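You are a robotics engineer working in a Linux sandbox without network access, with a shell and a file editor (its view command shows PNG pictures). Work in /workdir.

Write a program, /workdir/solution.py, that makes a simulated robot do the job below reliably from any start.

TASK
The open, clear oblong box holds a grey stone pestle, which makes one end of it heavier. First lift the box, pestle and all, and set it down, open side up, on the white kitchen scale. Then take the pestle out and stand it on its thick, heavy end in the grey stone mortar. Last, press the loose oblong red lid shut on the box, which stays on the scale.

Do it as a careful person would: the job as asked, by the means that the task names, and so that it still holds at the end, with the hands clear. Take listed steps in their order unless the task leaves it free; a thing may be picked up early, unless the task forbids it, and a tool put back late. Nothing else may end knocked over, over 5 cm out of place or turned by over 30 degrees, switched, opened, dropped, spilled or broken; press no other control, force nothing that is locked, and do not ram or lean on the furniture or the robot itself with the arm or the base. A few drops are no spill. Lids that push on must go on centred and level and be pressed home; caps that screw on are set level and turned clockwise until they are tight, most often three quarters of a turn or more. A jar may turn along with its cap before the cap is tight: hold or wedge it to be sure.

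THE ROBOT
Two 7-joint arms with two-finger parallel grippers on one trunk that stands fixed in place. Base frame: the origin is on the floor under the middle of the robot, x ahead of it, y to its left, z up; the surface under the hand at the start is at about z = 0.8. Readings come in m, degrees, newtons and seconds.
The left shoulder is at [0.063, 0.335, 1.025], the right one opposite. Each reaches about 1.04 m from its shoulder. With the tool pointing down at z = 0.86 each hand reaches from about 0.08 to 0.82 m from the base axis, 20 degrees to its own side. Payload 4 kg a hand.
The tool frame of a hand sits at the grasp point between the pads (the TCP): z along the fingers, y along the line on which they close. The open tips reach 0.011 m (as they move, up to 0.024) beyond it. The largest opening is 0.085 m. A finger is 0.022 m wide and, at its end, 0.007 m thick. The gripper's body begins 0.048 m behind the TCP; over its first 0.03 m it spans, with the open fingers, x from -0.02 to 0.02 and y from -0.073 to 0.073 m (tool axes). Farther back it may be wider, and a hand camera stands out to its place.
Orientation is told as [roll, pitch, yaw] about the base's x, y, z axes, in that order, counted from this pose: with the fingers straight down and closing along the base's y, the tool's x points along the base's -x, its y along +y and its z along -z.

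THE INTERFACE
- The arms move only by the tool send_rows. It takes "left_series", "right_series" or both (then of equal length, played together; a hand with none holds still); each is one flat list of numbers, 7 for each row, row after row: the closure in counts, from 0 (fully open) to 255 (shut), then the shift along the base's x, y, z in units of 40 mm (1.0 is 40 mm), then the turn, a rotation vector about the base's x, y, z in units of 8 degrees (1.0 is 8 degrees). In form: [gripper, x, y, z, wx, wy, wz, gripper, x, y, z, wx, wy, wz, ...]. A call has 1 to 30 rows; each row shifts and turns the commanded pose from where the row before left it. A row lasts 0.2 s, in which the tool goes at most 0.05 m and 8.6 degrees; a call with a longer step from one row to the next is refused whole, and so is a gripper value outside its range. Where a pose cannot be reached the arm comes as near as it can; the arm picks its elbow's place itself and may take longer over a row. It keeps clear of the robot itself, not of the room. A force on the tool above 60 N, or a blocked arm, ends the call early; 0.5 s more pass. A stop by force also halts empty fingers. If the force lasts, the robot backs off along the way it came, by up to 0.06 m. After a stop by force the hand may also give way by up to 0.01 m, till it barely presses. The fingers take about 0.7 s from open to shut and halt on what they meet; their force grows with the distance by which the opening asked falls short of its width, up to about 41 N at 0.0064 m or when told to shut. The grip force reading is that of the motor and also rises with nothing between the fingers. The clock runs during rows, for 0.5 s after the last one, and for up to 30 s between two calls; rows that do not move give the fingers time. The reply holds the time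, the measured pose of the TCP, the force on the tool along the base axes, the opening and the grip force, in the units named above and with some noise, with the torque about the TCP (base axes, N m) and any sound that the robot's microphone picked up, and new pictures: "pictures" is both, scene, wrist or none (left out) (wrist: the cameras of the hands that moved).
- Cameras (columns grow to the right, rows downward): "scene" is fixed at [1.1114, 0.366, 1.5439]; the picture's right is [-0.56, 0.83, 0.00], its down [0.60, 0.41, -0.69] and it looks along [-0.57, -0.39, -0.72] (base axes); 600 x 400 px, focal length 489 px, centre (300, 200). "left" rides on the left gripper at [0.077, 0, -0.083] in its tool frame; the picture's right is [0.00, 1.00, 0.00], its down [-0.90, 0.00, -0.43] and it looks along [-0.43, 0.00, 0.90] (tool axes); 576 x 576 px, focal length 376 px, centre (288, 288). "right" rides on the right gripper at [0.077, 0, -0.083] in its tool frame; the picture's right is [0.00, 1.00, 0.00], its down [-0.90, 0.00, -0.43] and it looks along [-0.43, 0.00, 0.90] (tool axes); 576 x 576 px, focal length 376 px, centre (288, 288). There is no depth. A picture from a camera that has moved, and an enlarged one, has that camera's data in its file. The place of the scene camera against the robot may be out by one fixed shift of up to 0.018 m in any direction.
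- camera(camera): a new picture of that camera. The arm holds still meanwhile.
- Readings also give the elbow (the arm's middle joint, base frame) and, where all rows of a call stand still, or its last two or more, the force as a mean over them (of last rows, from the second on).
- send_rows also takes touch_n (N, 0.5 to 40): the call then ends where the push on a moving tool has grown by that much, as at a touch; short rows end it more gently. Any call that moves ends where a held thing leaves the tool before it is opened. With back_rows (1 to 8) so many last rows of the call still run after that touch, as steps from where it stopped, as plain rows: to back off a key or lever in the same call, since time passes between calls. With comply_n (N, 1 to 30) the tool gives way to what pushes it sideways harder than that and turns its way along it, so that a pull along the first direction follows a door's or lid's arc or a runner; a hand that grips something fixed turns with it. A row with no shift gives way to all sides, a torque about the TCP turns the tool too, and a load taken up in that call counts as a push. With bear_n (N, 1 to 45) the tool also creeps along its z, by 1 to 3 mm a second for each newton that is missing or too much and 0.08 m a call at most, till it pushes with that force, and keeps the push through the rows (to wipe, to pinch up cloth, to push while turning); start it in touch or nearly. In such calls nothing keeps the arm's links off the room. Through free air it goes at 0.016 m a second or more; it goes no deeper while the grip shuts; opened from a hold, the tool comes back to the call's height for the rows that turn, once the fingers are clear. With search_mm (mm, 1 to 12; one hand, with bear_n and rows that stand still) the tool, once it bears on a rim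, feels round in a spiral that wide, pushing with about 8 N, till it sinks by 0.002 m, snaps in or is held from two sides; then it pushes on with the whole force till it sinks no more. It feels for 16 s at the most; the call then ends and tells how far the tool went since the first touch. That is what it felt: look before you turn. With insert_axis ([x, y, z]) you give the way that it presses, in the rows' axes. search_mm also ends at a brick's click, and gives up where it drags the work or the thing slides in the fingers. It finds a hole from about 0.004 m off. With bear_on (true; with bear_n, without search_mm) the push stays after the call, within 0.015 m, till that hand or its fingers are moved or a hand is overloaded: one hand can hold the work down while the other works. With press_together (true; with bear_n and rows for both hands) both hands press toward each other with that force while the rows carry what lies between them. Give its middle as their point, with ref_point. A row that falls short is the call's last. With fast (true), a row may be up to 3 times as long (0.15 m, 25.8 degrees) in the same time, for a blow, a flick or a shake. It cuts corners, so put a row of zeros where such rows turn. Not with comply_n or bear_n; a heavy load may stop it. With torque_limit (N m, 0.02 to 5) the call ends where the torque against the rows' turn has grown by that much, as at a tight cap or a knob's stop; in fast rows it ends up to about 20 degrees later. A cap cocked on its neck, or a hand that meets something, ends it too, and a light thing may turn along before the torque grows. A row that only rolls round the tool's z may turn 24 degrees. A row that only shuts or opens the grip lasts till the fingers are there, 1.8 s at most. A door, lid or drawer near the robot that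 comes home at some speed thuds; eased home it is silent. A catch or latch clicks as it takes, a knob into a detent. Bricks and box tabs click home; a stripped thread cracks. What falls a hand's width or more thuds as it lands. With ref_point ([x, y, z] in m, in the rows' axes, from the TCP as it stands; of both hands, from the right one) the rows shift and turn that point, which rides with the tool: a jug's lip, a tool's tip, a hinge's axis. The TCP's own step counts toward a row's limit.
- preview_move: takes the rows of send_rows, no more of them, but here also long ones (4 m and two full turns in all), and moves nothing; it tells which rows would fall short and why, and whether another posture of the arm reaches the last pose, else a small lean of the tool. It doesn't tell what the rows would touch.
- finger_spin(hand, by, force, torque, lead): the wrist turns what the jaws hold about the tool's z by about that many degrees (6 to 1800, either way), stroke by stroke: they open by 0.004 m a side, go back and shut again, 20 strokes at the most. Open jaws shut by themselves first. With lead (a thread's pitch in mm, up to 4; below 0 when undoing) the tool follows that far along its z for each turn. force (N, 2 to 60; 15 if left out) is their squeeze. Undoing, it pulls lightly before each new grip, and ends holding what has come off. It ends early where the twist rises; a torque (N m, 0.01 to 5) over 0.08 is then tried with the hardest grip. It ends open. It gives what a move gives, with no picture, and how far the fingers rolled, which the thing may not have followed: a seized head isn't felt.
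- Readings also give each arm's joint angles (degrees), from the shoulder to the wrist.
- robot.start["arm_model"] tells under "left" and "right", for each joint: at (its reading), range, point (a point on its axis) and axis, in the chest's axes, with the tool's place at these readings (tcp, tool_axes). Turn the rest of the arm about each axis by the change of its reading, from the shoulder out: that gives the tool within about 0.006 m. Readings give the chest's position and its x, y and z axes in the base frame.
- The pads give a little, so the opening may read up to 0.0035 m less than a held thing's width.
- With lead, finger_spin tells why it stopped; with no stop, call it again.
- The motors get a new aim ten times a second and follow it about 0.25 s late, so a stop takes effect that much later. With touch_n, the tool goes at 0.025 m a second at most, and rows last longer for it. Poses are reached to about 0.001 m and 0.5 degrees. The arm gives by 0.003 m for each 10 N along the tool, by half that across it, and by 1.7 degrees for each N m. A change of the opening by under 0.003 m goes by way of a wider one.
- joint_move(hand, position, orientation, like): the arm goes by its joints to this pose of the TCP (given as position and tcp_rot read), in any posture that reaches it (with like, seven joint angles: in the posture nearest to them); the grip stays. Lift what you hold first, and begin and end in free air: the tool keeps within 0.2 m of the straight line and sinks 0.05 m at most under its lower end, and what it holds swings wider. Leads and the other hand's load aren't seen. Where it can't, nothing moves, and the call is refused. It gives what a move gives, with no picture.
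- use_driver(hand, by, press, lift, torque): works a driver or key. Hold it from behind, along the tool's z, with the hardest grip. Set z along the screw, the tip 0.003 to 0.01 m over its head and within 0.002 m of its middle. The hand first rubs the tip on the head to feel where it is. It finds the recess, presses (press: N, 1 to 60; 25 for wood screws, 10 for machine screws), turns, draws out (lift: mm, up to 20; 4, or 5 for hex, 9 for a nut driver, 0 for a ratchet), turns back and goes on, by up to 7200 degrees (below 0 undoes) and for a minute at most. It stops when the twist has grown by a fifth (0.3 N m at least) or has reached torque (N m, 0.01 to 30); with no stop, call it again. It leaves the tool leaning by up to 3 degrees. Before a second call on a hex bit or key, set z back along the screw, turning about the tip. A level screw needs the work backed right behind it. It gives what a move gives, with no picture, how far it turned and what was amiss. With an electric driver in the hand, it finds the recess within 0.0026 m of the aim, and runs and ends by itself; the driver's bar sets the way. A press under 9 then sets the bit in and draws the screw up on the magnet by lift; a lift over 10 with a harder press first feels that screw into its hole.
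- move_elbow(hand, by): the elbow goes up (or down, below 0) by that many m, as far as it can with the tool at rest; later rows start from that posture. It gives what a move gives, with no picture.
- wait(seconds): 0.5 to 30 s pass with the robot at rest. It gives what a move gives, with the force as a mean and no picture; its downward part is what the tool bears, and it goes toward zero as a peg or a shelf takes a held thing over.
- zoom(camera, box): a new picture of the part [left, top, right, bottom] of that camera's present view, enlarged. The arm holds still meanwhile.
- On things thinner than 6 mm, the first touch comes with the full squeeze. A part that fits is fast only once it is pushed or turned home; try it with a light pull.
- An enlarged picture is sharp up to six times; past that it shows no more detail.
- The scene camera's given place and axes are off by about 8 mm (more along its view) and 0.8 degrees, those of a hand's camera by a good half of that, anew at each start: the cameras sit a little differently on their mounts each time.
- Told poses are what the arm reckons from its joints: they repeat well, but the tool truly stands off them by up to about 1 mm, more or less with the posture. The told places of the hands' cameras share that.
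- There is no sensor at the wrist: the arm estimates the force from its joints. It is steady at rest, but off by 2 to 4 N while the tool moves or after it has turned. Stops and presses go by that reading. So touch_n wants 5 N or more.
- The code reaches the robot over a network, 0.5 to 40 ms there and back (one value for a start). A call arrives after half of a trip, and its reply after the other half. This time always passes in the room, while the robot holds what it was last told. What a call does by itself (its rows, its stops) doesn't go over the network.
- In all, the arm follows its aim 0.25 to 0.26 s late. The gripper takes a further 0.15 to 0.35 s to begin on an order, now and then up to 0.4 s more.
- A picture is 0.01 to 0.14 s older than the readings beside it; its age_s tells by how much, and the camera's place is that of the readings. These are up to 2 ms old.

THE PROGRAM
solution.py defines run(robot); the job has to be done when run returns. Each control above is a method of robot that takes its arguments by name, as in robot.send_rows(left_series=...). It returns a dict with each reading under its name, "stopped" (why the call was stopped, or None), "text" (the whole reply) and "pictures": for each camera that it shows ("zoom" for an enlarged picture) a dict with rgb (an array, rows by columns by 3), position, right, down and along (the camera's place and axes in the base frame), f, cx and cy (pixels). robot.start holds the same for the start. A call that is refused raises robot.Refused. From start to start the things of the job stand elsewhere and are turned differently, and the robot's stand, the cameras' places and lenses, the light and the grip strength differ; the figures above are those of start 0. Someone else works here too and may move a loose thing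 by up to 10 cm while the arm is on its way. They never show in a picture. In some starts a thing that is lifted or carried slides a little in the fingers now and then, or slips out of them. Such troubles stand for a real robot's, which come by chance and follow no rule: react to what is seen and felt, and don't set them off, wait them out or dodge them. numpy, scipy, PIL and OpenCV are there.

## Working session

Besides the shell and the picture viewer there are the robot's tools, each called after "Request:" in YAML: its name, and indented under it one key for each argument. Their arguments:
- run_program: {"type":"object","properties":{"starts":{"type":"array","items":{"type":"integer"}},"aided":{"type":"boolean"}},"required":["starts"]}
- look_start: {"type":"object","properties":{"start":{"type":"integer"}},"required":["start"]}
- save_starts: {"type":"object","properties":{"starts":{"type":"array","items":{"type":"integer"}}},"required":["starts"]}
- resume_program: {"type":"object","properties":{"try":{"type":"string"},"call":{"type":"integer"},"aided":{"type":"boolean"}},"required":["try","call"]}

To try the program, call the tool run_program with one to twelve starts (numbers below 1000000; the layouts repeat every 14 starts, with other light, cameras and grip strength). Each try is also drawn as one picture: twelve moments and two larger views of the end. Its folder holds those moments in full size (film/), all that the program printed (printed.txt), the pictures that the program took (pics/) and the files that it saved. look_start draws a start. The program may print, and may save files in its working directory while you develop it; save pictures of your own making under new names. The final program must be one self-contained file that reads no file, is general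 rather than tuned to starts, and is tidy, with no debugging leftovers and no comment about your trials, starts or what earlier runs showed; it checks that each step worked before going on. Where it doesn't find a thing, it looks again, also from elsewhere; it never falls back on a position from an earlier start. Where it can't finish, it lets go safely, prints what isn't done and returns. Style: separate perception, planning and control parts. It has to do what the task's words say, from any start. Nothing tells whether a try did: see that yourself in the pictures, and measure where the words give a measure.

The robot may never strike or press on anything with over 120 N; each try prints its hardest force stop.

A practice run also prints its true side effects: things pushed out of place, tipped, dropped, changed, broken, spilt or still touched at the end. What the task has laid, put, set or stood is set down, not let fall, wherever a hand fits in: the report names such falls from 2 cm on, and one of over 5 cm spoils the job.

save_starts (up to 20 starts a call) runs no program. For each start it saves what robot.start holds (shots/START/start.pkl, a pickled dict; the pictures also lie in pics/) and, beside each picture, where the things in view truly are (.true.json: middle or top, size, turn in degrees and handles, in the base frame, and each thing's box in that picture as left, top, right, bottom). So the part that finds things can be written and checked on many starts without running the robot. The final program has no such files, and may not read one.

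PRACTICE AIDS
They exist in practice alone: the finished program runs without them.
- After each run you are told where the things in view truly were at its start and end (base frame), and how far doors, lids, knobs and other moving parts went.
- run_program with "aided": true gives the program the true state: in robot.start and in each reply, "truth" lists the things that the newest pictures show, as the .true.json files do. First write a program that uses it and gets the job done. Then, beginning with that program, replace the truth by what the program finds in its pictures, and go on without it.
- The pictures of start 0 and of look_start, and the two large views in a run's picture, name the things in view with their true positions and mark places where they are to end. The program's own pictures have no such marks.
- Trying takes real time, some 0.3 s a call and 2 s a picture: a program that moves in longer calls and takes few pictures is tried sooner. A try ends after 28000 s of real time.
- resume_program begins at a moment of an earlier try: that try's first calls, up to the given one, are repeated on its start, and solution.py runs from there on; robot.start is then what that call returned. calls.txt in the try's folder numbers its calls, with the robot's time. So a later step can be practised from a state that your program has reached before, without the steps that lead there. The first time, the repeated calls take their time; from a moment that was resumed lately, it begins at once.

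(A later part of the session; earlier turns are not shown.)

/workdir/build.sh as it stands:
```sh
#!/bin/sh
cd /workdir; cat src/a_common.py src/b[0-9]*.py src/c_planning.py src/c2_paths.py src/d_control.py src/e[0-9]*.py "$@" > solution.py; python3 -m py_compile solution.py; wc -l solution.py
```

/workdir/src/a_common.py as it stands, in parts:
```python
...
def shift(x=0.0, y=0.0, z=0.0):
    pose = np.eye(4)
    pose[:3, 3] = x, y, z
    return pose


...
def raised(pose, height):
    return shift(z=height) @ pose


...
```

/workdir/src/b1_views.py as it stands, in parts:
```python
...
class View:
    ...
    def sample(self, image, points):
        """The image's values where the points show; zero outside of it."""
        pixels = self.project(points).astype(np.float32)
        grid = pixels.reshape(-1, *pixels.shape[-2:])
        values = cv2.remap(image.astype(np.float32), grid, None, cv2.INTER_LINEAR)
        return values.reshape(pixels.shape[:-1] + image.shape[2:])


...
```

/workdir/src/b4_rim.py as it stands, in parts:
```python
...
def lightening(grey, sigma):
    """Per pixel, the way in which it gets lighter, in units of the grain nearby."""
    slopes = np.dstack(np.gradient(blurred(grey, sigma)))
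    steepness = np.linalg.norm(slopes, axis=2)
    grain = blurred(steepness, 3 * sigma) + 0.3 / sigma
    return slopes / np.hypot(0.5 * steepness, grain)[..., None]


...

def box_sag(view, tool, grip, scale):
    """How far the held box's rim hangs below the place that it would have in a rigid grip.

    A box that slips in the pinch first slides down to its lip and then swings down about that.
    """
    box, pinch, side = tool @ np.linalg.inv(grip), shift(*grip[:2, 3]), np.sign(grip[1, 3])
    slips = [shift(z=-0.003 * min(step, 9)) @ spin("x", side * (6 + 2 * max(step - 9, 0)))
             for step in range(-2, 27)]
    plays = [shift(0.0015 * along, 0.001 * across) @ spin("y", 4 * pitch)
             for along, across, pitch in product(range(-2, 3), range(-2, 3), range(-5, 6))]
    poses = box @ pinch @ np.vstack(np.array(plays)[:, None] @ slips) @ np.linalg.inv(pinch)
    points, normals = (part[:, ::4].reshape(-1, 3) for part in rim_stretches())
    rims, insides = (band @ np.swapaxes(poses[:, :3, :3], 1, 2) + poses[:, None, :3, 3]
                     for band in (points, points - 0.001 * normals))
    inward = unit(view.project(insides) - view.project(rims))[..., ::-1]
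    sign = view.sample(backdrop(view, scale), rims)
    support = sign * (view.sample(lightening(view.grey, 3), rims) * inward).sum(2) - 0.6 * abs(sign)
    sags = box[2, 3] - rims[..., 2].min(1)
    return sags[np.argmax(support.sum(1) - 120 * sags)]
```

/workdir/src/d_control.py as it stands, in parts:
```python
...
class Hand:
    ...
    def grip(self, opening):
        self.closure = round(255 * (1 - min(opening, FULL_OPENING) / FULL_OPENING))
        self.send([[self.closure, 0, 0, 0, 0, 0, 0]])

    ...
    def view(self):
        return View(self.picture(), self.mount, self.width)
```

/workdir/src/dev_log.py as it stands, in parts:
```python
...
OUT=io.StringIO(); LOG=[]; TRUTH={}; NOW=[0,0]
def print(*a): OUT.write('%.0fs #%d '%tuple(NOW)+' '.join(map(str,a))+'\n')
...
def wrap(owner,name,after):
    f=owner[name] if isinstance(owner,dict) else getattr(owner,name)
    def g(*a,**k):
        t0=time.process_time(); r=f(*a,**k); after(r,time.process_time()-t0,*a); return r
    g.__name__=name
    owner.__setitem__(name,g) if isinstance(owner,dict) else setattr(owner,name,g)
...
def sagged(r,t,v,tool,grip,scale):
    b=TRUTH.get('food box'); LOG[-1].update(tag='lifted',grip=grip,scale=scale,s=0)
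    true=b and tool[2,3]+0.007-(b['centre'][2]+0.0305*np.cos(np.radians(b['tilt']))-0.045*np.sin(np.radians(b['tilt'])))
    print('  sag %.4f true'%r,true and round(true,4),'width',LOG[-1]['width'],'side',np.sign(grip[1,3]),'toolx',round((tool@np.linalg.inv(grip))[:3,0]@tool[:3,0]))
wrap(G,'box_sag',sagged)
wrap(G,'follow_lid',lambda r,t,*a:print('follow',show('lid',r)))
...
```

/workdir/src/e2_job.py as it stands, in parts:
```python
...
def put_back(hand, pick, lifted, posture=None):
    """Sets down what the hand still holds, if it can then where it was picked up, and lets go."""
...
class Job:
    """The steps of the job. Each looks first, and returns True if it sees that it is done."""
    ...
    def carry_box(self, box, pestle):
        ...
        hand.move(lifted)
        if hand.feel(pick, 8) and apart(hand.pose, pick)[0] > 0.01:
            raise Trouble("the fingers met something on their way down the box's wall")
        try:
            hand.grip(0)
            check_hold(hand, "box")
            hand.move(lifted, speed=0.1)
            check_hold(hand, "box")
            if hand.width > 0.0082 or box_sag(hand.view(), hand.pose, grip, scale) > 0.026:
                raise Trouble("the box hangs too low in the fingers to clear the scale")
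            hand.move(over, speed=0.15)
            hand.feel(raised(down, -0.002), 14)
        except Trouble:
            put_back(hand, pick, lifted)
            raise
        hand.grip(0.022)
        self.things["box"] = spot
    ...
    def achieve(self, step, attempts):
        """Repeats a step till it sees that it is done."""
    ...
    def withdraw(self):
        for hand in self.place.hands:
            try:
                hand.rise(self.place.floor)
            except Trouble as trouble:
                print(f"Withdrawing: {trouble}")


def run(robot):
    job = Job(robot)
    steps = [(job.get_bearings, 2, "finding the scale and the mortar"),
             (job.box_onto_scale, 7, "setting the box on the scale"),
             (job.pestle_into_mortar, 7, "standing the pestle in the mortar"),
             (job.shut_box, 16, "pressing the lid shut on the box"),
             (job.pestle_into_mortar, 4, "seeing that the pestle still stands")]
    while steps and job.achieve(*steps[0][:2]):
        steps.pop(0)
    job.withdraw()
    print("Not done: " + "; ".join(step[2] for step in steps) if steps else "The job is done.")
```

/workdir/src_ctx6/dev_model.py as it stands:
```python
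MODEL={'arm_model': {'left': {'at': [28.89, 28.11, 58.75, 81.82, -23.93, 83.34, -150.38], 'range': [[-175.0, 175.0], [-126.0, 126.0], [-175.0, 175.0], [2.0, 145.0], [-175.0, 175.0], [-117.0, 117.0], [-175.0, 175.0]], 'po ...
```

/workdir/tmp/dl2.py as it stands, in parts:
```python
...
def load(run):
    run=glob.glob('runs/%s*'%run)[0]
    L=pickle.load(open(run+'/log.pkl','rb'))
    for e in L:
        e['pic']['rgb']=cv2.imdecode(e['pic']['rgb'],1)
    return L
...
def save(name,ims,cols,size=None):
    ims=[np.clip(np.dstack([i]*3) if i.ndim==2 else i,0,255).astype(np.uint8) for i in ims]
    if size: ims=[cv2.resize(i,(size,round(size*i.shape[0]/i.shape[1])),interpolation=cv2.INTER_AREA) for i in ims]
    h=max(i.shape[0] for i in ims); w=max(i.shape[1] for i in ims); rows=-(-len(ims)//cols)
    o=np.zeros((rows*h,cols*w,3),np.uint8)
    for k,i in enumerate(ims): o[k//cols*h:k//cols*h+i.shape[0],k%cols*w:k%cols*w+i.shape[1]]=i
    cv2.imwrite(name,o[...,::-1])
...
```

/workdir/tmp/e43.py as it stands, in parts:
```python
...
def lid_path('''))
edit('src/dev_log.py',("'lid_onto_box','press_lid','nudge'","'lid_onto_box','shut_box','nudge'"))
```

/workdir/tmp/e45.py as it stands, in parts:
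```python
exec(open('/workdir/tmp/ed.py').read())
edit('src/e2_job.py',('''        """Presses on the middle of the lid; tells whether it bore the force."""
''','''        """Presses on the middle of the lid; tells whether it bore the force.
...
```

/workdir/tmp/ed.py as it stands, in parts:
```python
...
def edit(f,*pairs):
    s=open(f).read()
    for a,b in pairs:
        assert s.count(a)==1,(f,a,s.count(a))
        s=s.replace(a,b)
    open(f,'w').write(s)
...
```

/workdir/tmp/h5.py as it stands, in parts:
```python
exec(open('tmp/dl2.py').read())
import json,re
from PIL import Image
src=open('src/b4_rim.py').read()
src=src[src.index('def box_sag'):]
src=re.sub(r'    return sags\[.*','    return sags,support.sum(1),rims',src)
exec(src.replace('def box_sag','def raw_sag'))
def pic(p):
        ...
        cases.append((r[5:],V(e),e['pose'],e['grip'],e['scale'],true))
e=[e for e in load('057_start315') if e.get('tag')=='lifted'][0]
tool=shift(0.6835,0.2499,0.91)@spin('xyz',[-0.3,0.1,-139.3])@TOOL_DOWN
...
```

View /workdir/tmp/m.png

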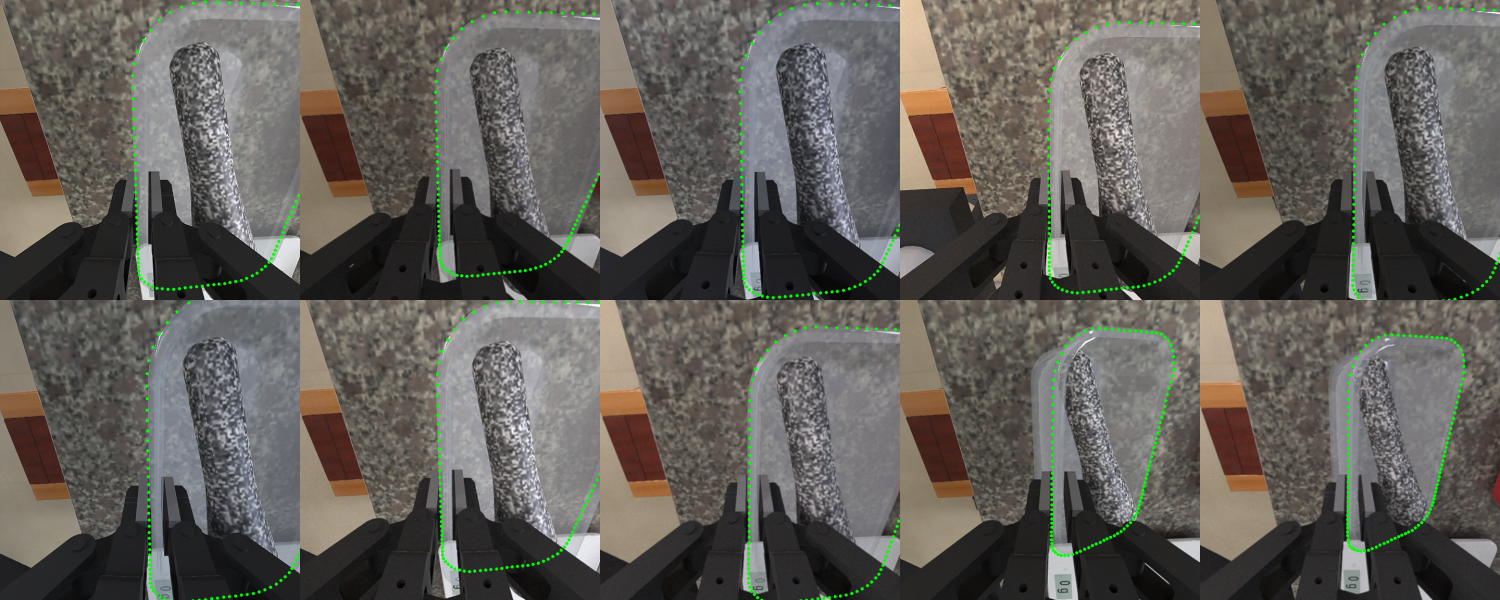

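```bash
cd /workdir && cat > tmp/e.py <<'EOF'
exec(open('/workdir/tmp/ed.py').read())
edit('src/e2_job.py',("box_sag(hand.view(), hand.pose, grip, scale) > 0.026:","hangs_low(hand.view(), hand.pose, grip, scale):"))
edit('src/b4_rim.py',
('''def box_sag(view, tool, grip, scale):
    """How far the held box's rim hangs below the place that it would have in a rigid grip.
''','''def hangs_low(view, tool, grip, scale):
    """Whether the held box's rim clearly shows well below where a rigid grip would have it.
'''),
('''    support = sign * (view.sample(lightening(view.grey, 3), rims) * inward).sum(2) - 0.6 * abs(sign)
    sags = box[2, 3] - rims[..., 2].min(1)
    return sags[np.argmax(support.sum(1) - 120 * sags)]
''','''    edges = sign * (view.sample(lightening(view.grey, 3), rims) * inward).sum(2)
    support = (edges - 0.6 * abs(sign)).sum(1)
    low = rims[..., 2].min(1) < box[2, 3] - 0.026
    return support[low].max() > support[~low].max() + 2.5
'''))
edit('src/dev_log.py',("'  sag %.4f true'%r","'  sag',r,'true'"),("wrap(G,'box_sag',sagged)","wrap(G,'hangs_low',sagged)"))
edit('tmp/h5.py',("src.index('def box_sag')","src.index('def hangs_low')"),
("src=re.sub(r'    return sags\\[.*','    return sags,support.sum(1),rims',src)","src=re.sub(r'    return support.*','    return box[2,3]-rims[...,2].min(1),support,rims',src)"),
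("'def box_sag','def raw_sag'","'def hangs_low','def raw_sag'"))
EOF
python3 tmp/e.py; python3 tmp/h5.py | tail -3
python3 - <<'EOF'
import os; os.chdir('/workdir')
exec(open('tmp/dl2.py').read())
e=[e for e in load('057_start315') if e.get('tag')=='lifted'][0]
open('src/dev_t.py','w').write('''

def run(robot):
    robot.start.update(MODEL)
    job = Job(robot); hand = job.place.hands[0]; hand.closure = 255
    hand.mount = np.array(%r); grip = np.array(%r); scale = np.array(%r)
    print('low', hangs_low(hand.view(), hand.pose, grip, scale), hand.width)
    put_back(hand, raised(hand.pose, -0.056), hand.pose)
    print(TRUTH.get('food box'))
    job.things['scale'] = scale; job.things['box'] = raised(hand.pose @ np.linalg.inv(grip), 0); job.things['box'][2, 3] = 0.8607
    job.things['mortar'] = shift(0.977, 0.023, 0.89); job.place.middle[:2] = 0.827, 0.092
    print(job.achieve(job.box_onto_scale, 7))
    job.withdraw()
    open('out.txt','w').write(OUT.getvalue())
''' % (e['mount'].tolist(), e['grip'].tolist(), e['scale'].tolist()))
EOF
./build.sh src/dev_log.py src/dev_model.py src/dev_t.py
```

```text
316 true 42 [42, 42, 42, 42] margin 5.0 best 22.4
eal true 66 [65, 65, 65, 7] margin 12.4 best 19.8
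311 true 66 [65, 65, 65, 65] margin 19.7 best 27.9
1705 solution.py
```

Request:
resume_program:
  try: "051_start315"
  call: 67
  aided: true

```text
start 315: the program ran to its end; ended at 173 s after 41 calls; force stops 0; side effects: none; picture: runs/058_start315/film.png
truly, at the start (base frame, m): food box middle [0.717, 0.225, 0.83], turned -139.0 degrees; kitchen scale pan top [0.593, 0.016, 0.818], turned -135.0 degrees; pestle middle [0.717, 0.224, 0.843], turned -130.0 degrees; mortar top [0.977, 0.023, 0.824], turned 165.0 degrees; tongs middle [0.417, -0.114, 0.815], turned -43.0 degrees; kitchen scale tare button middle [0.48, 0.05, 0.819], slid to -0.0 (shut 0.0, open 0.002); soup spoon middle [0.605, -0.194, 0.809], turned -131.0 degrees; kitchen scale middle [0.58, 0.028, 0.809], turned -135.0 degrees; bean tub lid middle [0.781, -0.166, 0.897], turned -135.0 degrees; steel mixing bowl middle [0.693, -0.339, 0.845], turned -135.0 degrees; bean tub middle [0.781, -0.166, 0.85], turned -135.0 degrees
truly, at the end (base frame, m): food box middle [0.595, 0.015, 0.848], turned -105.0 degrees; kitchen scale pan top [0.593, 0.016, 0.818], turned -135.0 degrees; pestle middle [0.595, 0.013, 0.861], turned -95.0 degrees; mortar top [0.977, 0.023, 0.824], turned 165.0 degrees; kitchen scale tare button middle [0.48, 0.05, 0.819], slid to -0.0 (shut 0.0, open 0.002); kitchen scale middle [0.58, 0.028, 0.809], turned -135.0 degrees; tongs middle [0.417, -0.114, 0.815], turned -43.0 degrees; bean tub lid middle [0.781, -0.166, 0.897], turned -135.0 degrees; soup spoon middle [0.605, -0.194, 0.809], turned -131.0 degrees; bean tub middle [0.781, -0.166, 0.85], turned -135.0 degrees; lid middle [0.827, 0.092, 0.818], turned -135.0 degrees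; steel mixing bowl middle [0.693, -0.339, 0.845], turned -135.0 degrees
truly, parts that move: kitchen scale tare button slides from 0 (shut) to 2 (open) mm: -0 at the start, -0 to -0 on the way, -0 at the end
```

```bash
cd /workdir && grep -v route runs/058*/out.txt | cut -c1-200
```

```text
111s #2   sag True true 0.0662 width 0.0085 side 1.0 toolx 1
111s #2 low True 0.0085
114s #3    stop send_rows row 9 (left hand): the force on the tool changed by as much as was asked; the commanded p
114s #3   feel 9 True [ 1.2  0.4 27.4] F [-2.1  0.5  0.8]
115s #4 {'name': 'food box', 'centre': [0.718, 0.224, 0.83], 'size': [0.162, 0.09, 0.061], 'yaw': -139.0, 'tilt': 0, 'foot_top_z': [0.8, 0.861]}
125s #13 see box [0.7182 0.2243 0.8607] yaw 40.9 tilt 0.0  err [0.2 0.3 0.2] -0.1 true tilt 0  (3.0s)
125s #13 see pestle [0.7188 0.2229 0.8419] yaw -130.0 tilt 20.0  err [ 0.8 -0.1 -1.1] -0.0 true tilt 18  (1.4s)
136s #19 see scale [0.5807 0.0284 0.818 ] yaw -45.0 tilt 0.0  err [ 0.5 -0.4  0. ] -0.0 true tilt None  (0.1s)
142s #22 recheck box [0.7184 0.2244 0.8607] yaw 40.9 tilt 0.0  err [0.4 0.4 0.2] -0.1 true tilt 0
150s #25   feel 8 False [ 0.1  0.1 -0.3] F [-0.5  0.5 -0.6]
151s #26   shut 0.0073
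153s #29   sag False true 0.0099 width 0.0067 side 1.0 toolx 1
159s #31   lag follow left [ 1. -0.  6.] [-0. -2. -0.] at [0.5511 0.0159 0.8697] q [  36.9   44.4    8.2   72.3   -6.    62.3 -103.2] want 
160s #32   feel 14 True [ 0.9 -0.1  6.2] F [-2.8 -2.7  3.5]
162s #33 STEP box_onto_scale False
173s #41 see box [0.5949 0.0146 0.8787] yaw 75.3 tilt 0.0  err [-0.1 -0.4  0.2] 0.3 true tilt 0  (4.7s)
173s #41 see pestle [0.5963 0.0133 0.8597] yaw -95.6 tilt 19.9  err [ 1.3  0.3 -1.3] -0.6 true tilt 18  (2.3s)
173s #41 STEP box_onto_scale True
173s #41 True
```

```bash
cd /workdir && ./build.sh && awk 'length>100' solution.py; python3 tmp/unused.py | head -2; cp solution.py tmp/final_v3.py; sed -n '/^def hangs_low/,/^# ====/p' solution.py | head -30
```

```text
1621 solution.py
unused ['_', '__init__', 'run']
undefined []
def hangs_low(view, tool, grip, scale):
    """Whether the held box's rim clearly shows well below where a rigid grip would have it.

    A box that slips in the pinch first slides down to its lip and then swings down about that.
    """
    box, pinch, side = tool @ np.linalg.inv(grip), shift(*grip[:2, 3]), np.sign(grip[1, 3])
    slips = [shift(z=-0.003 * min(step, 9)) @ spin("x", side * (6 + 2 * max(step - 9, 0)))
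             for step in range(-2, 27)]
    plays = [shift(0.0015 * along, 0.001 * across) @ spin("y", 4 * pitch)
             for along, across, pitch in product(range(-2, 3), range(-2, 3), range(-5, 6))]
    poses = box @ pinch @ np.vstack(np.array(plays)[:, None] @ slips) @ np.linalg.inv(pinch)
    points, normals = (part[:, ::4].reshape(-1, 3) for part in rim_stretches())
    rims, insides = (band @ np.swapaxes(poses[:, :3, :3], 1, 2) + poses[:, None, :3, 3]
                     for band in (points, points - 0.001 * normals))
    inward = unit(view.project(insides) - view.project(rims))[..., ::-1]
    sign = view.sample(backdrop(view, scale), rims)
    edges = sign * (view.sample(lightening(view.grey, 3), rims) * inward).sum(2)
    support = (edges - 0.6 * abs(sign)).sum(1)
    low = rims[..., 2].min(1) < box[2, 3] - 0.026
    return support[low].max() > support[~low].max() + 2.5


# ======================================================================================
```

Request:
run_program:
  starts: [321,322,323,324,325,326,327,328,329,330]
  aided: false

```text
start 321: the program ran to its end; ended at 307 s after 176 calls; force stops 0; side effects: none; picture: runs/059_start321/film.png
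truly, at the start (base frame, m): food box middle [0.348, 0.666, 0.83], turned -94.0 degrees; kitchen scale pan top [0.408, 0.43, 0.818], turned -90.0 degrees; pestle middle [0.349, 0.665, 0.843], turned -85.0 degrees; kitchen scale middle [0.39, 0.43, 0.809], turned -90.0 degrees; kitchen scale tare button middle [0.304, 0.375, 0.819], slid to -0.0 (shut 0.0, open 0.002); tongs middle [0.376, 0.215, 0.815], turned 2.0 degrees; lid middle [0.52, 0.65, 0.818], turned -90.0 degrees; bean tub lid middle [0.67, 0.435, 0.897], turned -90.0 degrees; soup spoon middle [0.565, 0.29, 0.809], turned -86.0 degrees; bean tub middle [0.67, 0.435, 0.85], turned -90.0 degrees
truly, at the end (base frame, m): food box middle [0.407, 0.429, 0.848], turned 92.0 degrees; pestle middle [0.798, 0.656, 0.899], turned -29.0 degrees; mortar top [0.805, 0.653, 0.824], turned 60.0 degrees; bean tub lid middle [0.67, 0.435, 0.897], turned -90.0 degrees; mortar middle [0.805, 0.653, 0.845], turned 60.0 degrees; bean tub middle [0.67, 0.435, 0.85], turned -90.0 degrees; starch tub lid middle [0.82, 0.45, 0.897], turned -90.0 degrees; starch tub middle [0.82, 0.45, 0.85], turned -90.0 degrees; lid middle [0.407, 0.429, 0.877], turned -88.0 degrees; glass paste bowl middle [0.471, 0.885, 0.832], turned -90.0 degrees; kitchen scale middle [0.39, 0.43, 0.809], turned -90.0 degrees; bean paste lump middle [0.472, 0.912, 0.811]; steel mixing bowl middle [0.73, 0.25, 0.845], turned -90.0 degrees; soup spoon middle [0.565, 0.29, 0.809], turned -86.0 degrees
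truly, parts that move: kitchen scale tare button slides from 0 (shut) to 2 (open) mm: -0 at the start, -0 to -0 on the way, -0 at the end
The job is done.

start 322: the program ran to its end; ended at 331 s after 184 calls; force stops 0; side effects: none; picture: runs/059_start322/film.png
truly, at the start (base frame, m): food box middle [0.647, 0.225, 0.83], turned -139.0 degrees; kitchen scale pan top [0.522, 0.016, 0.818], turned -135.0 degrees; pestle middle [0.646, 0.224, 0.843], turned -130.0 degrees; tongs middle [0.347, -0.114, 0.815], turned -43.0 degrees; soup spoon middle [0.534, -0.194, 0.809], turned -131.0 degrees; kitchen scale middle [0.509, 0.028, 0.809], turned -135.0 degrees; kitchen scale tare button middle [0.409, 0.05, 0.819], slid to -0.0 (shut 0.0, open 0.002); bean tub lid middle [0.711, -0.166, 0.897], turned -135.0 degrees; leaf shred middle [0.724, 0.389, 0.801]; leaf shred middle [0.73, 0.381, 0.801]; bean tub middle [0.711, -0.166, 0.85], turned -135.0 degrees; steel mixing bowl middle [0.622, -0.339, 0.845], turned -135.0 degrees; lid middle [0.757, 0.092, 0.818], turned -135.0 degrees; starch tub lid middle [0.827, -0.262, 0.897], turned -135.0 degrees; glass paste bowl middle [0.888, 0.292, 0.832], turned -135.0 degrees
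truly, at the end (base frame, m): food box middle [0.525, 0.012, 0.848], turned 105.0 degrees; pestle middle [0.945, -0.07, 0.899], turned -4.0 degrees; bean tub lid middle [0.711, -0.166, 0.897], turned -135.0 degrees; mortar middle [0.964, -0.069, 0.845], turned 120.0 degrees; bean tub middle [0.711, -0.166, 0.85], turned -135.0 degrees; starch tub lid middle [0.827, -0.262, 0.897], turned -135.0 degrees; lid middle [0.525, 0.012, 0.877], turned -75.0 degrees; starch tub middle [0.827, -0.262, 0.85], turned -135.0 degrees; glass paste bowl middle [0.888, 0.292, 0.832], turned -135.0 degrees; bean paste lump middle [0.907, 0.311, 0.811]; kitchen scale middle [0.509, 0.028, 0.809], turned -135.0 degrees
truly, parts that move: kitchen scale tare button slides from 0 (shut) to 2 (open) mm: -0 at the start, -0 to -0 on the way, -0 at the end
The job is done.

start 323: the program ran to its end; ended at 370 s after 207 calls; force stops 0; side effects: none; picture: runs/059_start323/film.png
truly, at the start (base frame, m): food box middle [0.682, 0.19, 0.83], turned -139.0 degrees; kitchen scale pan top [0.557, -0.02, 0.818], turned -135.0 degrees; pestle middle [0.682, 0.188, 0.843], turned -130.0 degrees; mortar top [0.891, -0.119, 0.824], turned -55.0 degrees; tongs middle [0.382, -0.149, 0.815], turned -43.0 degrees; kitchen scale tare button middle [0.445, 0.015, 0.819], slid to -0.0 (shut 0.0, open 0.002); kitchen scale middle [0.544, -0.007, 0.809], turned -135.0 degrees; soup spoon middle [0.569, -0.23, 0.809], turned -131.0 degrees; bean tub lid middle [0.746, -0.201, 0.897], turned -135.0 degrees; bean tub middle [0.746, -0.201, 0.85], turned -135.0 degrees; leaf shred middle [0.759, 0.354, 0.801]; leaf shred middle [0.765, 0.345, 0.801]; steel mixing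 bowl middle [0.658, -0.375, 0.845], turned -135.0 degrees; lid middle [0.792, 0.057, 0.818], turned -135.0 degrees
truly, at the end (base frame, m): food box middle [0.561, -0.016, 0.848], turned 106.0 degrees; pestle middle [0.883, -0.111, 0.899], turned -36.0 degrees; mortar top [0.891, -0.119, 0.824], turned -55.0 degrees; bean tub lid middle [0.746, -0.201, 0.897], turned -135.0 degrees; bean tub middle [0.746, -0.201, 0.85], turned -135.0 degrees; lid middle [0.561, -0.016, 0.877], turned -74.0 degrees; mortar middle [0.891, -0.119, 0.845], turned -55.0 degrees; starch tub lid middle [0.863, -0.297, 0.897], turned -135.0 degrees; starch tub middle [0.863, -0.297, 0.85], turned -135.0 degrees; kitchen scale middle [0.545, -0.007, 0.809], turned -135.0 degrees; soup spoon middle [0.569, -0.23, 0.809], turned -131.0 degrees; steel mixing bowl middle [0.658, -0.375, 0.845], turned -135.0 degrees; tongs middle [0.382, -0.149, 0.815], turned -43.0 degrees
truly, parts that move: kitchen scale tare button slides from 0 (shut) to 2 (open) mm: -0 at the start, -0 to -0 on the way, -0 at the end
The job is done.

start 324: the program ran to its end; ended at 323 s after 184 calls; force stops 0; side effects: none; picture: runs/059_start324/film.png
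truly, at the start (base frame, m): food box middle [0.647, 0.225, 0.83], turned -139.0 degrees; kitchen scale pan top [0.522, 0.016, 0.818], turned -135.0 degrees; pestle middle [0.646, 0.224, 0.843], turned -130.0 degrees; tongs middle [0.347, -0.114, 0.815], turned -43.0 degrees; kitchen scale tare button middle [0.409, 0.05, 0.819], slid to -0.0 (shut 0.0, open 0.002); kitchen scale middle [0.509, 0.028, 0.809], turned -135.0 degrees; soup spoon middle [0.534, -0.194, 0.809], turned -131.0 degrees; bean tub lid middle [0.711, -0.166, 0.897], turned -135.0 degrees; bean tub middle [0.711, -0.166, 0.85], turned -135.0 degrees; steel mixing bowl middle [0.622, -0.339, 0.845], turned -135.0 degrees; lid middle [0.757, 0.092, 0.818], turned -135.0 degrees
truly, at the end (base frame, m): food box middle [0.526, 0.014, 0.848], turned 105.0 degrees; pestle middle [0.952, -0.059, 0.899], turned 7.0 degrees; mortar top [0.957, -0.055, 0.824], turned 18.0 degrees; bean tub lid middle [0.711, -0.166, 0.897], turned -135.0 degrees; mortar middle [0.957, -0.055, 0.845], turned 18.0 degrees; bean tub middle [0.711, -0.166, 0.85], turned -135.0 degrees; starch tub lid middle [0.827, -0.261, 0.897], turned -135.0 degrees; starch tub middle [0.827, -0.261, 0.85], turned -135.0 degrees; lid middle [0.525, 0.015, 0.879], turned -75.0 degrees; glass paste bowl middle [0.888, 0.293, 0.832], turned -135.0 degrees; kitchen scale middle [0.509, 0.028, 0.809], turned -135.0 degrees; bean paste lump middle [0.92, 0.276, 0.812]; steel mixing bowl middle [0.622, -0.339, 0.845], turned -135.0 degrees; soup spoon middle [0.534, -0.194, 0.809], turned -131.0 degrees
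truly, parts that move: kitchen scale tare button slides from 0 (shut) to 2 (open) mm: -0 at the start, -0 to -0 on the way, -0 at the end
The job is done.

start 325: the program ran to its end; ended at 356 s after 197 calls; force stops 0; side effects: none; picture: runs/059_start325/film.png
truly, at the start (base frame, m): food box middle [0.682, 0.261, 0.83], turned -139.0 degrees; kitchen scale pan top [0.557, 0.051, 0.818], turned -135.0 degrees; pestle middle [0.682, 0.259, 0.843], turned -130.0 degrees; tongs middle [0.382, -0.078, 0.815], turned -43.0 degrees; kitchen scale tare button middle [0.445, 0.086, 0.819], slid to -0.0 (shut 0.0, open 0.002); soup spoon middle [0.569, -0.159, 0.809], turned -131.0 degrees; kitchen scale middle [0.544, 0.064, 0.809], turned -135.0 degrees; bean tub lid middle [0.746, -0.131, 0.897], turned -135.0 degrees; bean tub middle [0.746, -0.131, 0.85], turned -135.0 degrees; steel mixing bowl middle [0.658, -0.304, 0.845], turned -135.0 degrees
truly, at the end (base frame, m): food box middle [0.564, 0.051, 0.848], turned 75.0 degrees; pestle middle [0.968, -0.121, 0.899], turned -26.0 degrees; mortar top [0.978, -0.125, 0.824], turned 61.0 degrees; starch tub lid middle [0.863, -0.226, 0.897], turned -135.0 degrees; bean tub lid middle [0.746, -0.131, 0.897], turned -135.0 degrees; starch tub middle [0.863, -0.226, 0.85], turned -135.0 degrees; bean tub middle [0.746, -0.131, 0.85], turned -135.0 degrees; mortar middle [0.978, -0.125, 0.845], turned 61.0 degrees; steel mixing bowl middle [0.658, -0.304, 0.845], turned -135.0 degrees; soup spoon middle [0.569, -0.159, 0.809], turned -131.0 degrees; lid middle [0.564, 0.051, 0.877], turned -105.0 degrees
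truly, parts that move: kitchen scale tare button slides from 0 (shut) to 2 (open) mm: -0 at the start, -0 to -0 on the way, -0 at the end
The job is done.

start 326: the program ran to its end; ended at 350 s after 190 calls; force stops 0; side effects: none; picture: runs/059_start326/film.png
truly, at the start (base frame, m): food box middle [0.717, 0.155, 0.83], turned -139.0 degrees; kitchen scale pan top [0.593, -0.055, 0.818], turned -135.0 degrees; pestle middle [0.717, 0.153, 0.843], turned -130.0 degrees; mortar top [0.994, -0.109, 0.824], turned 133.0 degrees; tongs middle [0.417, -0.184, 0.815], turned -43.0 degrees; kitchen scale tare button middle [0.48, -0.02, 0.819], slid to -0.0 (shut 0.0, open 0.002); kitchen scale middle [0.58, -0.042, 0.809], turned -135.0 degrees; soup spoon middle [0.605, -0.265, 0.809], turned -131.0 degrees; bean tub lid middle [0.781, -0.237, 0.897], turned -135.0 degrees; bean tub middle [0.781, -0.237, 0.85], turned -135.0 degrees; steel mixing bowl middle [0.693, -0.41, 0.845], turned -135.0 degrees
truly, at the end (base frame, m): food box middle [0.599, -0.058, 0.848], turned -75.0 degrees; pestle middle [0.986, -0.107, 0.899], turned -4.0 degrees; mortar top [0.994, -0.109, 0.824], turned 133.0 degrees; bean tub lid middle [0.781, -0.237, 0.897], turned -135.0 degrees; starch tub lid middle [0.898, -0.332, 0.897], turned -135.0 degrees; bean tub middle [0.781, -0.237, 0.85], turned -135.0 degrees; mortar middle [0.994, -0.109, 0.845], turned 133.0 degrees; starch tub middle [0.898, -0.332, 0.85], turned -135.0 degrees; lid middle [0.599, -0.058, 0.877], turned -75.0 degrees; steel mixing bowl middle [0.693, -0.41, 0.845], turned -135.0 degrees; kitchen scale middle [0.58, -0.042, 0.809], turned -135.0 degrees; soup spoon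 middle [0.605, -0.265, 0.809], turned -131.0 degrees
truly, parts that move: kitchen scale tare button slides from 0 (shut) to 2 (open) mm: -0 at the start, -0 to -0 on the way, -0 at the end
The job is done.

start 327: the program ran to its end; ended at 396 s after 216 calls; force stops 0; side effects: none; picture: runs/059_start327/film.png
truly, at the start (base frame, m): food box middle [0.647, 0.225, 0.83], turned -139.0 degrees; kitchen scale pan top [0.522, 0.016, 0.818], turned -135.0 degrees; pestle middle [0.646, 0.224, 0.843], turned -130.0 degrees; mortar top [0.906, 0.042, 0.824], turned 125.0 degrees; tongs middle [0.347, -0.114, 0.815], turned -43.0 degrees; kitchen scale middle [0.509, 0.028, 0.809], turned -135.0 degrees; kitchen scale tare button middle [0.409, 0.05, 0.819], slid to -0.0 (shut 0.0, open 0.002); soup spoon middle [0.534, -0.194, 0.809], turned -131.0 degrees; bean tub lid middle [0.711, -0.166, 0.897], turned -135.0 degrees; bean tub middle [0.711, -0.166, 0.85], turned -135.0 degrees; steel mixing bowl middle [0.622, -0.339, 0.845], turned -135.0 degrees; leaf shred middle [0.724, 0.389, 0.801]; leaf shred middle [0.73, 0.381, 0.801]; lid middle [0.757, 0.092, 0.818], turned -135.0 degrees; starch tub lid middle [0.827, -0.262, 0.897], turned -135.0 degrees
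truly, at the end (base frame, m): food box middle [0.517, 0.012, 0.848], turned -43.0 degrees; pestle middle [0.906, 0.041, 0.899], turned 23.0 degrees; mortar top [0.906, 0.042, 0.824], turned 125.0 degrees; mortar middle [0.906, 0.042, 0.845], turned 125.0 degrees; bean tub lid middle [0.711, -0.166, 0.897], turned -135.0 degrees; lid middle [0.517, 0.012, 0.877], turned 137.0 degrees; bean tub middle [0.711, -0.166, 0.85], turned -135.0 degrees; kitchen scale middle [0.509, 0.028, 0.809], turned -135.0 degrees; glass paste bowl middle [0.888, 0.292, 0.832], turned -135.0 degrees; bean paste lump middle [0.92, 0.275, 0.812]; starch tub lid middle [0.827, -0.262, 0.897], turned -135.0 degrees; bean paste lump middle [0.907, 0.311, 0.811]; starch tub middle [0.827, -0.262, 0.85], turned -135.0 degrees; leaf shred middle [0.73, 0.381, 0.801]; leaf shred middle [0.724, 0.389, 0.801]; soup spoon middle [0.534, -0.194, 0.809], turned -131.0 degrees
truly, parts that move: kitchen scale tare button slides from 0 (shut) to 2 (open) mm: -0 at the start, -0 to -0 on the way, -0 at the end
shut_box: the left hand was stopped in row 8 (left hand): the held thing left the tool; the commanded pose is now the measured one
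The job is done.

start 328: the program ran to its end; ended at 351 s after 194 calls; force stops 0; side effects: none; picture: runs/059_start328/film.png
truly, at the start (base frame, m): food box middle [0.682, 0.19, 0.83], turned -139.0 degrees; kitchen scale pan top [0.557, -0.02, 0.818], turned -135.0 degrees; pestle middle [0.682, 0.188, 0.843], turned -130.0 degrees; mortar top [0.912, -0.14, 0.824], turned 31.0 degrees; tongs middle [0.382, -0.149, 0.815], turned -43.0 degrees; kitchen scale tare button middle [0.445, 0.015, 0.819], slid to -0.0 (shut 0.0, open 0.002); kitchen scale middle [0.544, -0.007, 0.809], turned -135.0 degrees; soup spoon middle [0.569, -0.23, 0.809], turned -131.0 degrees; bean tub lid middle [0.746, -0.202, 0.897], turned -135.0 degrees; leaf shred middle [0.759, 0.354, 0.801]; leaf shred middle [0.765, 0.345, 0.801]; lid middle [0.792, 0.057, 0.818], turned -135.0 degrees; bean tub middle [0.746, -0.202, 0.85], turned -135.0 degrees; steel mixing bowl middle [0.658, -0.375, 0.845], turned -135.0 degrees
truly, at the end (base frame, m): food box middle [0.56, -0.021, 0.848], turned 105.0 degrees; pestle middle [0.902, -0.132, 0.899], turned -38.0 degrees; mortar top [0.912, -0.14, 0.824], turned 31.0 degrees; bean tub lid middle [0.746, -0.202, 0.897], turned -135.0 degrees; bean tub middle [0.746, -0.202, 0.85], turned -135.0 degrees; mortar middle [0.912, -0.14, 0.845], turned 31.0 degrees; starch tub lid middle [0.863, -0.297, 0.897], turned -135.0 degrees; lid middle [0.56, -0.021, 0.877], turned -75.0 degrees; starch tub middle [0.863, -0.297, 0.85], turned -135.0 degrees; kitchen scale middle [0.545, -0.007, 0.809], turned -135.0 degrees; steel mixing bowl middle [0.658, -0.375, 0.845], turned -135.0 degrees; soup spoon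 middle [0.569, -0.23, 0.809], turned -131.0 degrees; kitchen scale tare button middle [0.445, 0.015, 0.819], slid to -0.0 (shut 0.0, open 0.002)
truly, parts that move: kitchen scale tare button slides from 0 (shut) to 2 (open) mm: -0 at the start, -0 to -0 on the way, -0 at the end
The job is done.

start 329: the program ran to its end; ended at 300 s after 167 calls; force stops 0; side effects: none; picture: runs/059_start329/film.png
truly, at the start (base frame, m): food box middle [0.717, 0.225, 0.83], turned -139.0 degrees; kitchen scale pan top [0.593, 0.016, 0.818], turned -135.0 degrees; pestle middle [0.717, 0.224, 0.843], turned -130.0 degrees; mortar top [0.977, 0.023, 0.824], turned 165.0 degrees; tongs middle [0.417, -0.114, 0.815], turned -43.0 degrees; kitchen scale tare button middle [0.48, 0.05, 0.819], slid to -0.0 (shut 0.0, open 0.002); soup spoon middle [0.605, -0.194, 0.809], turned -131.0 degrees; kitchen scale middle [0.58, 0.028, 0.809], turned -135.0 degrees; bean tub lid middle [0.781, -0.166, 0.897], turned -135.0 degrees; steel mixing bowl middle [0.693, -0.339, 0.845], turned -135.0 degrees; bean tub middle [0.781, -0.166, 0.85], turned -135.0 degrees
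truly, at the end (base frame, m): food box middle [0.598, 0.013, 0.848], turned -105.0 degrees; pestle middle [0.969, 0.026, 0.899], turned -21.0 degrees; mortar top [0.977, 0.023, 0.824], turned 165.0 degrees; mortar middle [0.977, 0.023, 0.845], turned 165.0 degrees; lid middle [0.598, 0.013, 0.877], turned -105.0 degrees; bean tub lid middle [0.781, -0.166, 0.897], turned -135.0 degrees; glass paste bowl middle [0.959, 0.292, 0.832], turned -135.0 degrees; bean tub middle [0.781, -0.166, 0.85], turned -135.0 degrees; bean paste lump middle [0.991, 0.275, 0.812]; kitchen scale middle [0.58, 0.028, 0.809], turned -135.0 degrees; bean paste lump middle [0.978, 0.311, 0.811]; starch tub lid middle [0.898, -0.262, 0.897], turned -135.0 degrees; starch tub middle [0.898, -0.262, 0.85], turned -135.0 degrees; kitchen scale tare button middle [0.48, 0.05, 0.819], slid to -0.0 (shut 0.0, open 0.002)
truly, parts that move: kitchen scale tare button slides from 0 (shut) to 2 (open) mm: -0 at the start, -0 to -0 on the way, -0 at the end
The job is done.

start 330: the program ran to its end; ended at 355 s after 192 calls; force stops 0; side effects: none; picture: runs/059_start330/film.png
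truly, at the start (base frame, m): food box middle [0.682, 0.261, 0.83], turned -139.0 degrees; kitchen scale pan top [0.557, 0.051, 0.818], turned -135.0 degrees; pestle middle [0.682, 0.259, 0.843], turned -130.0 degrees; mortar top [0.993, -0.138, 0.824], turned 175.0 degrees; tongs middle [0.382, -0.078, 0.815], turned -43.0 degrees; soup spoon middle [0.569, -0.159, 0.809], turned -131.0 degrees; kitchen scale tare button middle [0.445, 0.086, 0.819], slid to -0.0 (shut 0.0, open 0.002); kitchen scale middle [0.544, 0.064, 0.809], turned -135.0 degrees; bean tub lid middle [0.746, -0.131, 0.897], turned -135.0 degrees; steel mixing bowl middle [0.658, -0.304, 0.845], turned -135.0 degrees; bean tub middle [0.746, -0.131, 0.85], turned -135.0 degrees
truly, at the end (base frame, m): food box middle [0.559, 0.046, 0.848], turned 75.0 degrees; pestle middle [0.984, -0.134, 0.899], turned -26.0 degrees; mortar top [0.993, -0.138, 0.824], turned 175.0 degrees; starch tub lid middle [0.863, -0.226, 0.897], turned -135.0 degrees; starch tub middle [0.863, -0.226, 0.85], turned -135.0 degrees; bean tub lid middle [0.746, -0.131, 0.897], turned -135.0 degrees; bean tub middle [0.746, -0.131, 0.85], turned -135.0 degrees; mortar middle [0.993, -0.138, 0.845], turned 175.0 degrees; steel mixing bowl middle [0.658, -0.304, 0.845], turned -135.0 degrees; soup spoon middle [0.569, -0.159, 0.809], turned -131.0 degrees; lid middle [0.559, 0.046, 0.877], turned -105.0 degrees
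truly, parts that move: kitchen scale tare button slides from 0 (shut) to 2 (open) mm: -0 at the start, -0 to -0 on the way, -0 at the end
The job is done.
```

```bash
cd /workdir; python3 - <<'EOF'
from PIL import Image, ImageDraw
import glob
ims=[]
for d in sorted(glob.glob('/workdir/runs/059_start*')):
    f=sorted(glob.glob(d+'/film/*.png'))[-1]
    im=Image.open(f).convert('RGB'); w,h=im.size
    im=im.crop((int(w*.15),int(h*.25),int(w*.8),h)).resize((320,246),Image.LANCZOS)
    ImageDraw.Draw(im).text((3,3),d[-3:],fill=(255,255,0)); ims.append(im)
M=Image.new('RGB',(320*5,246*2))
for k,i in enumerate(ims): M.paste(i,(k%5*320,k//5*246))
M.save('/workdir/tmp/m.png')
EOF
```

```text
(no output)
```

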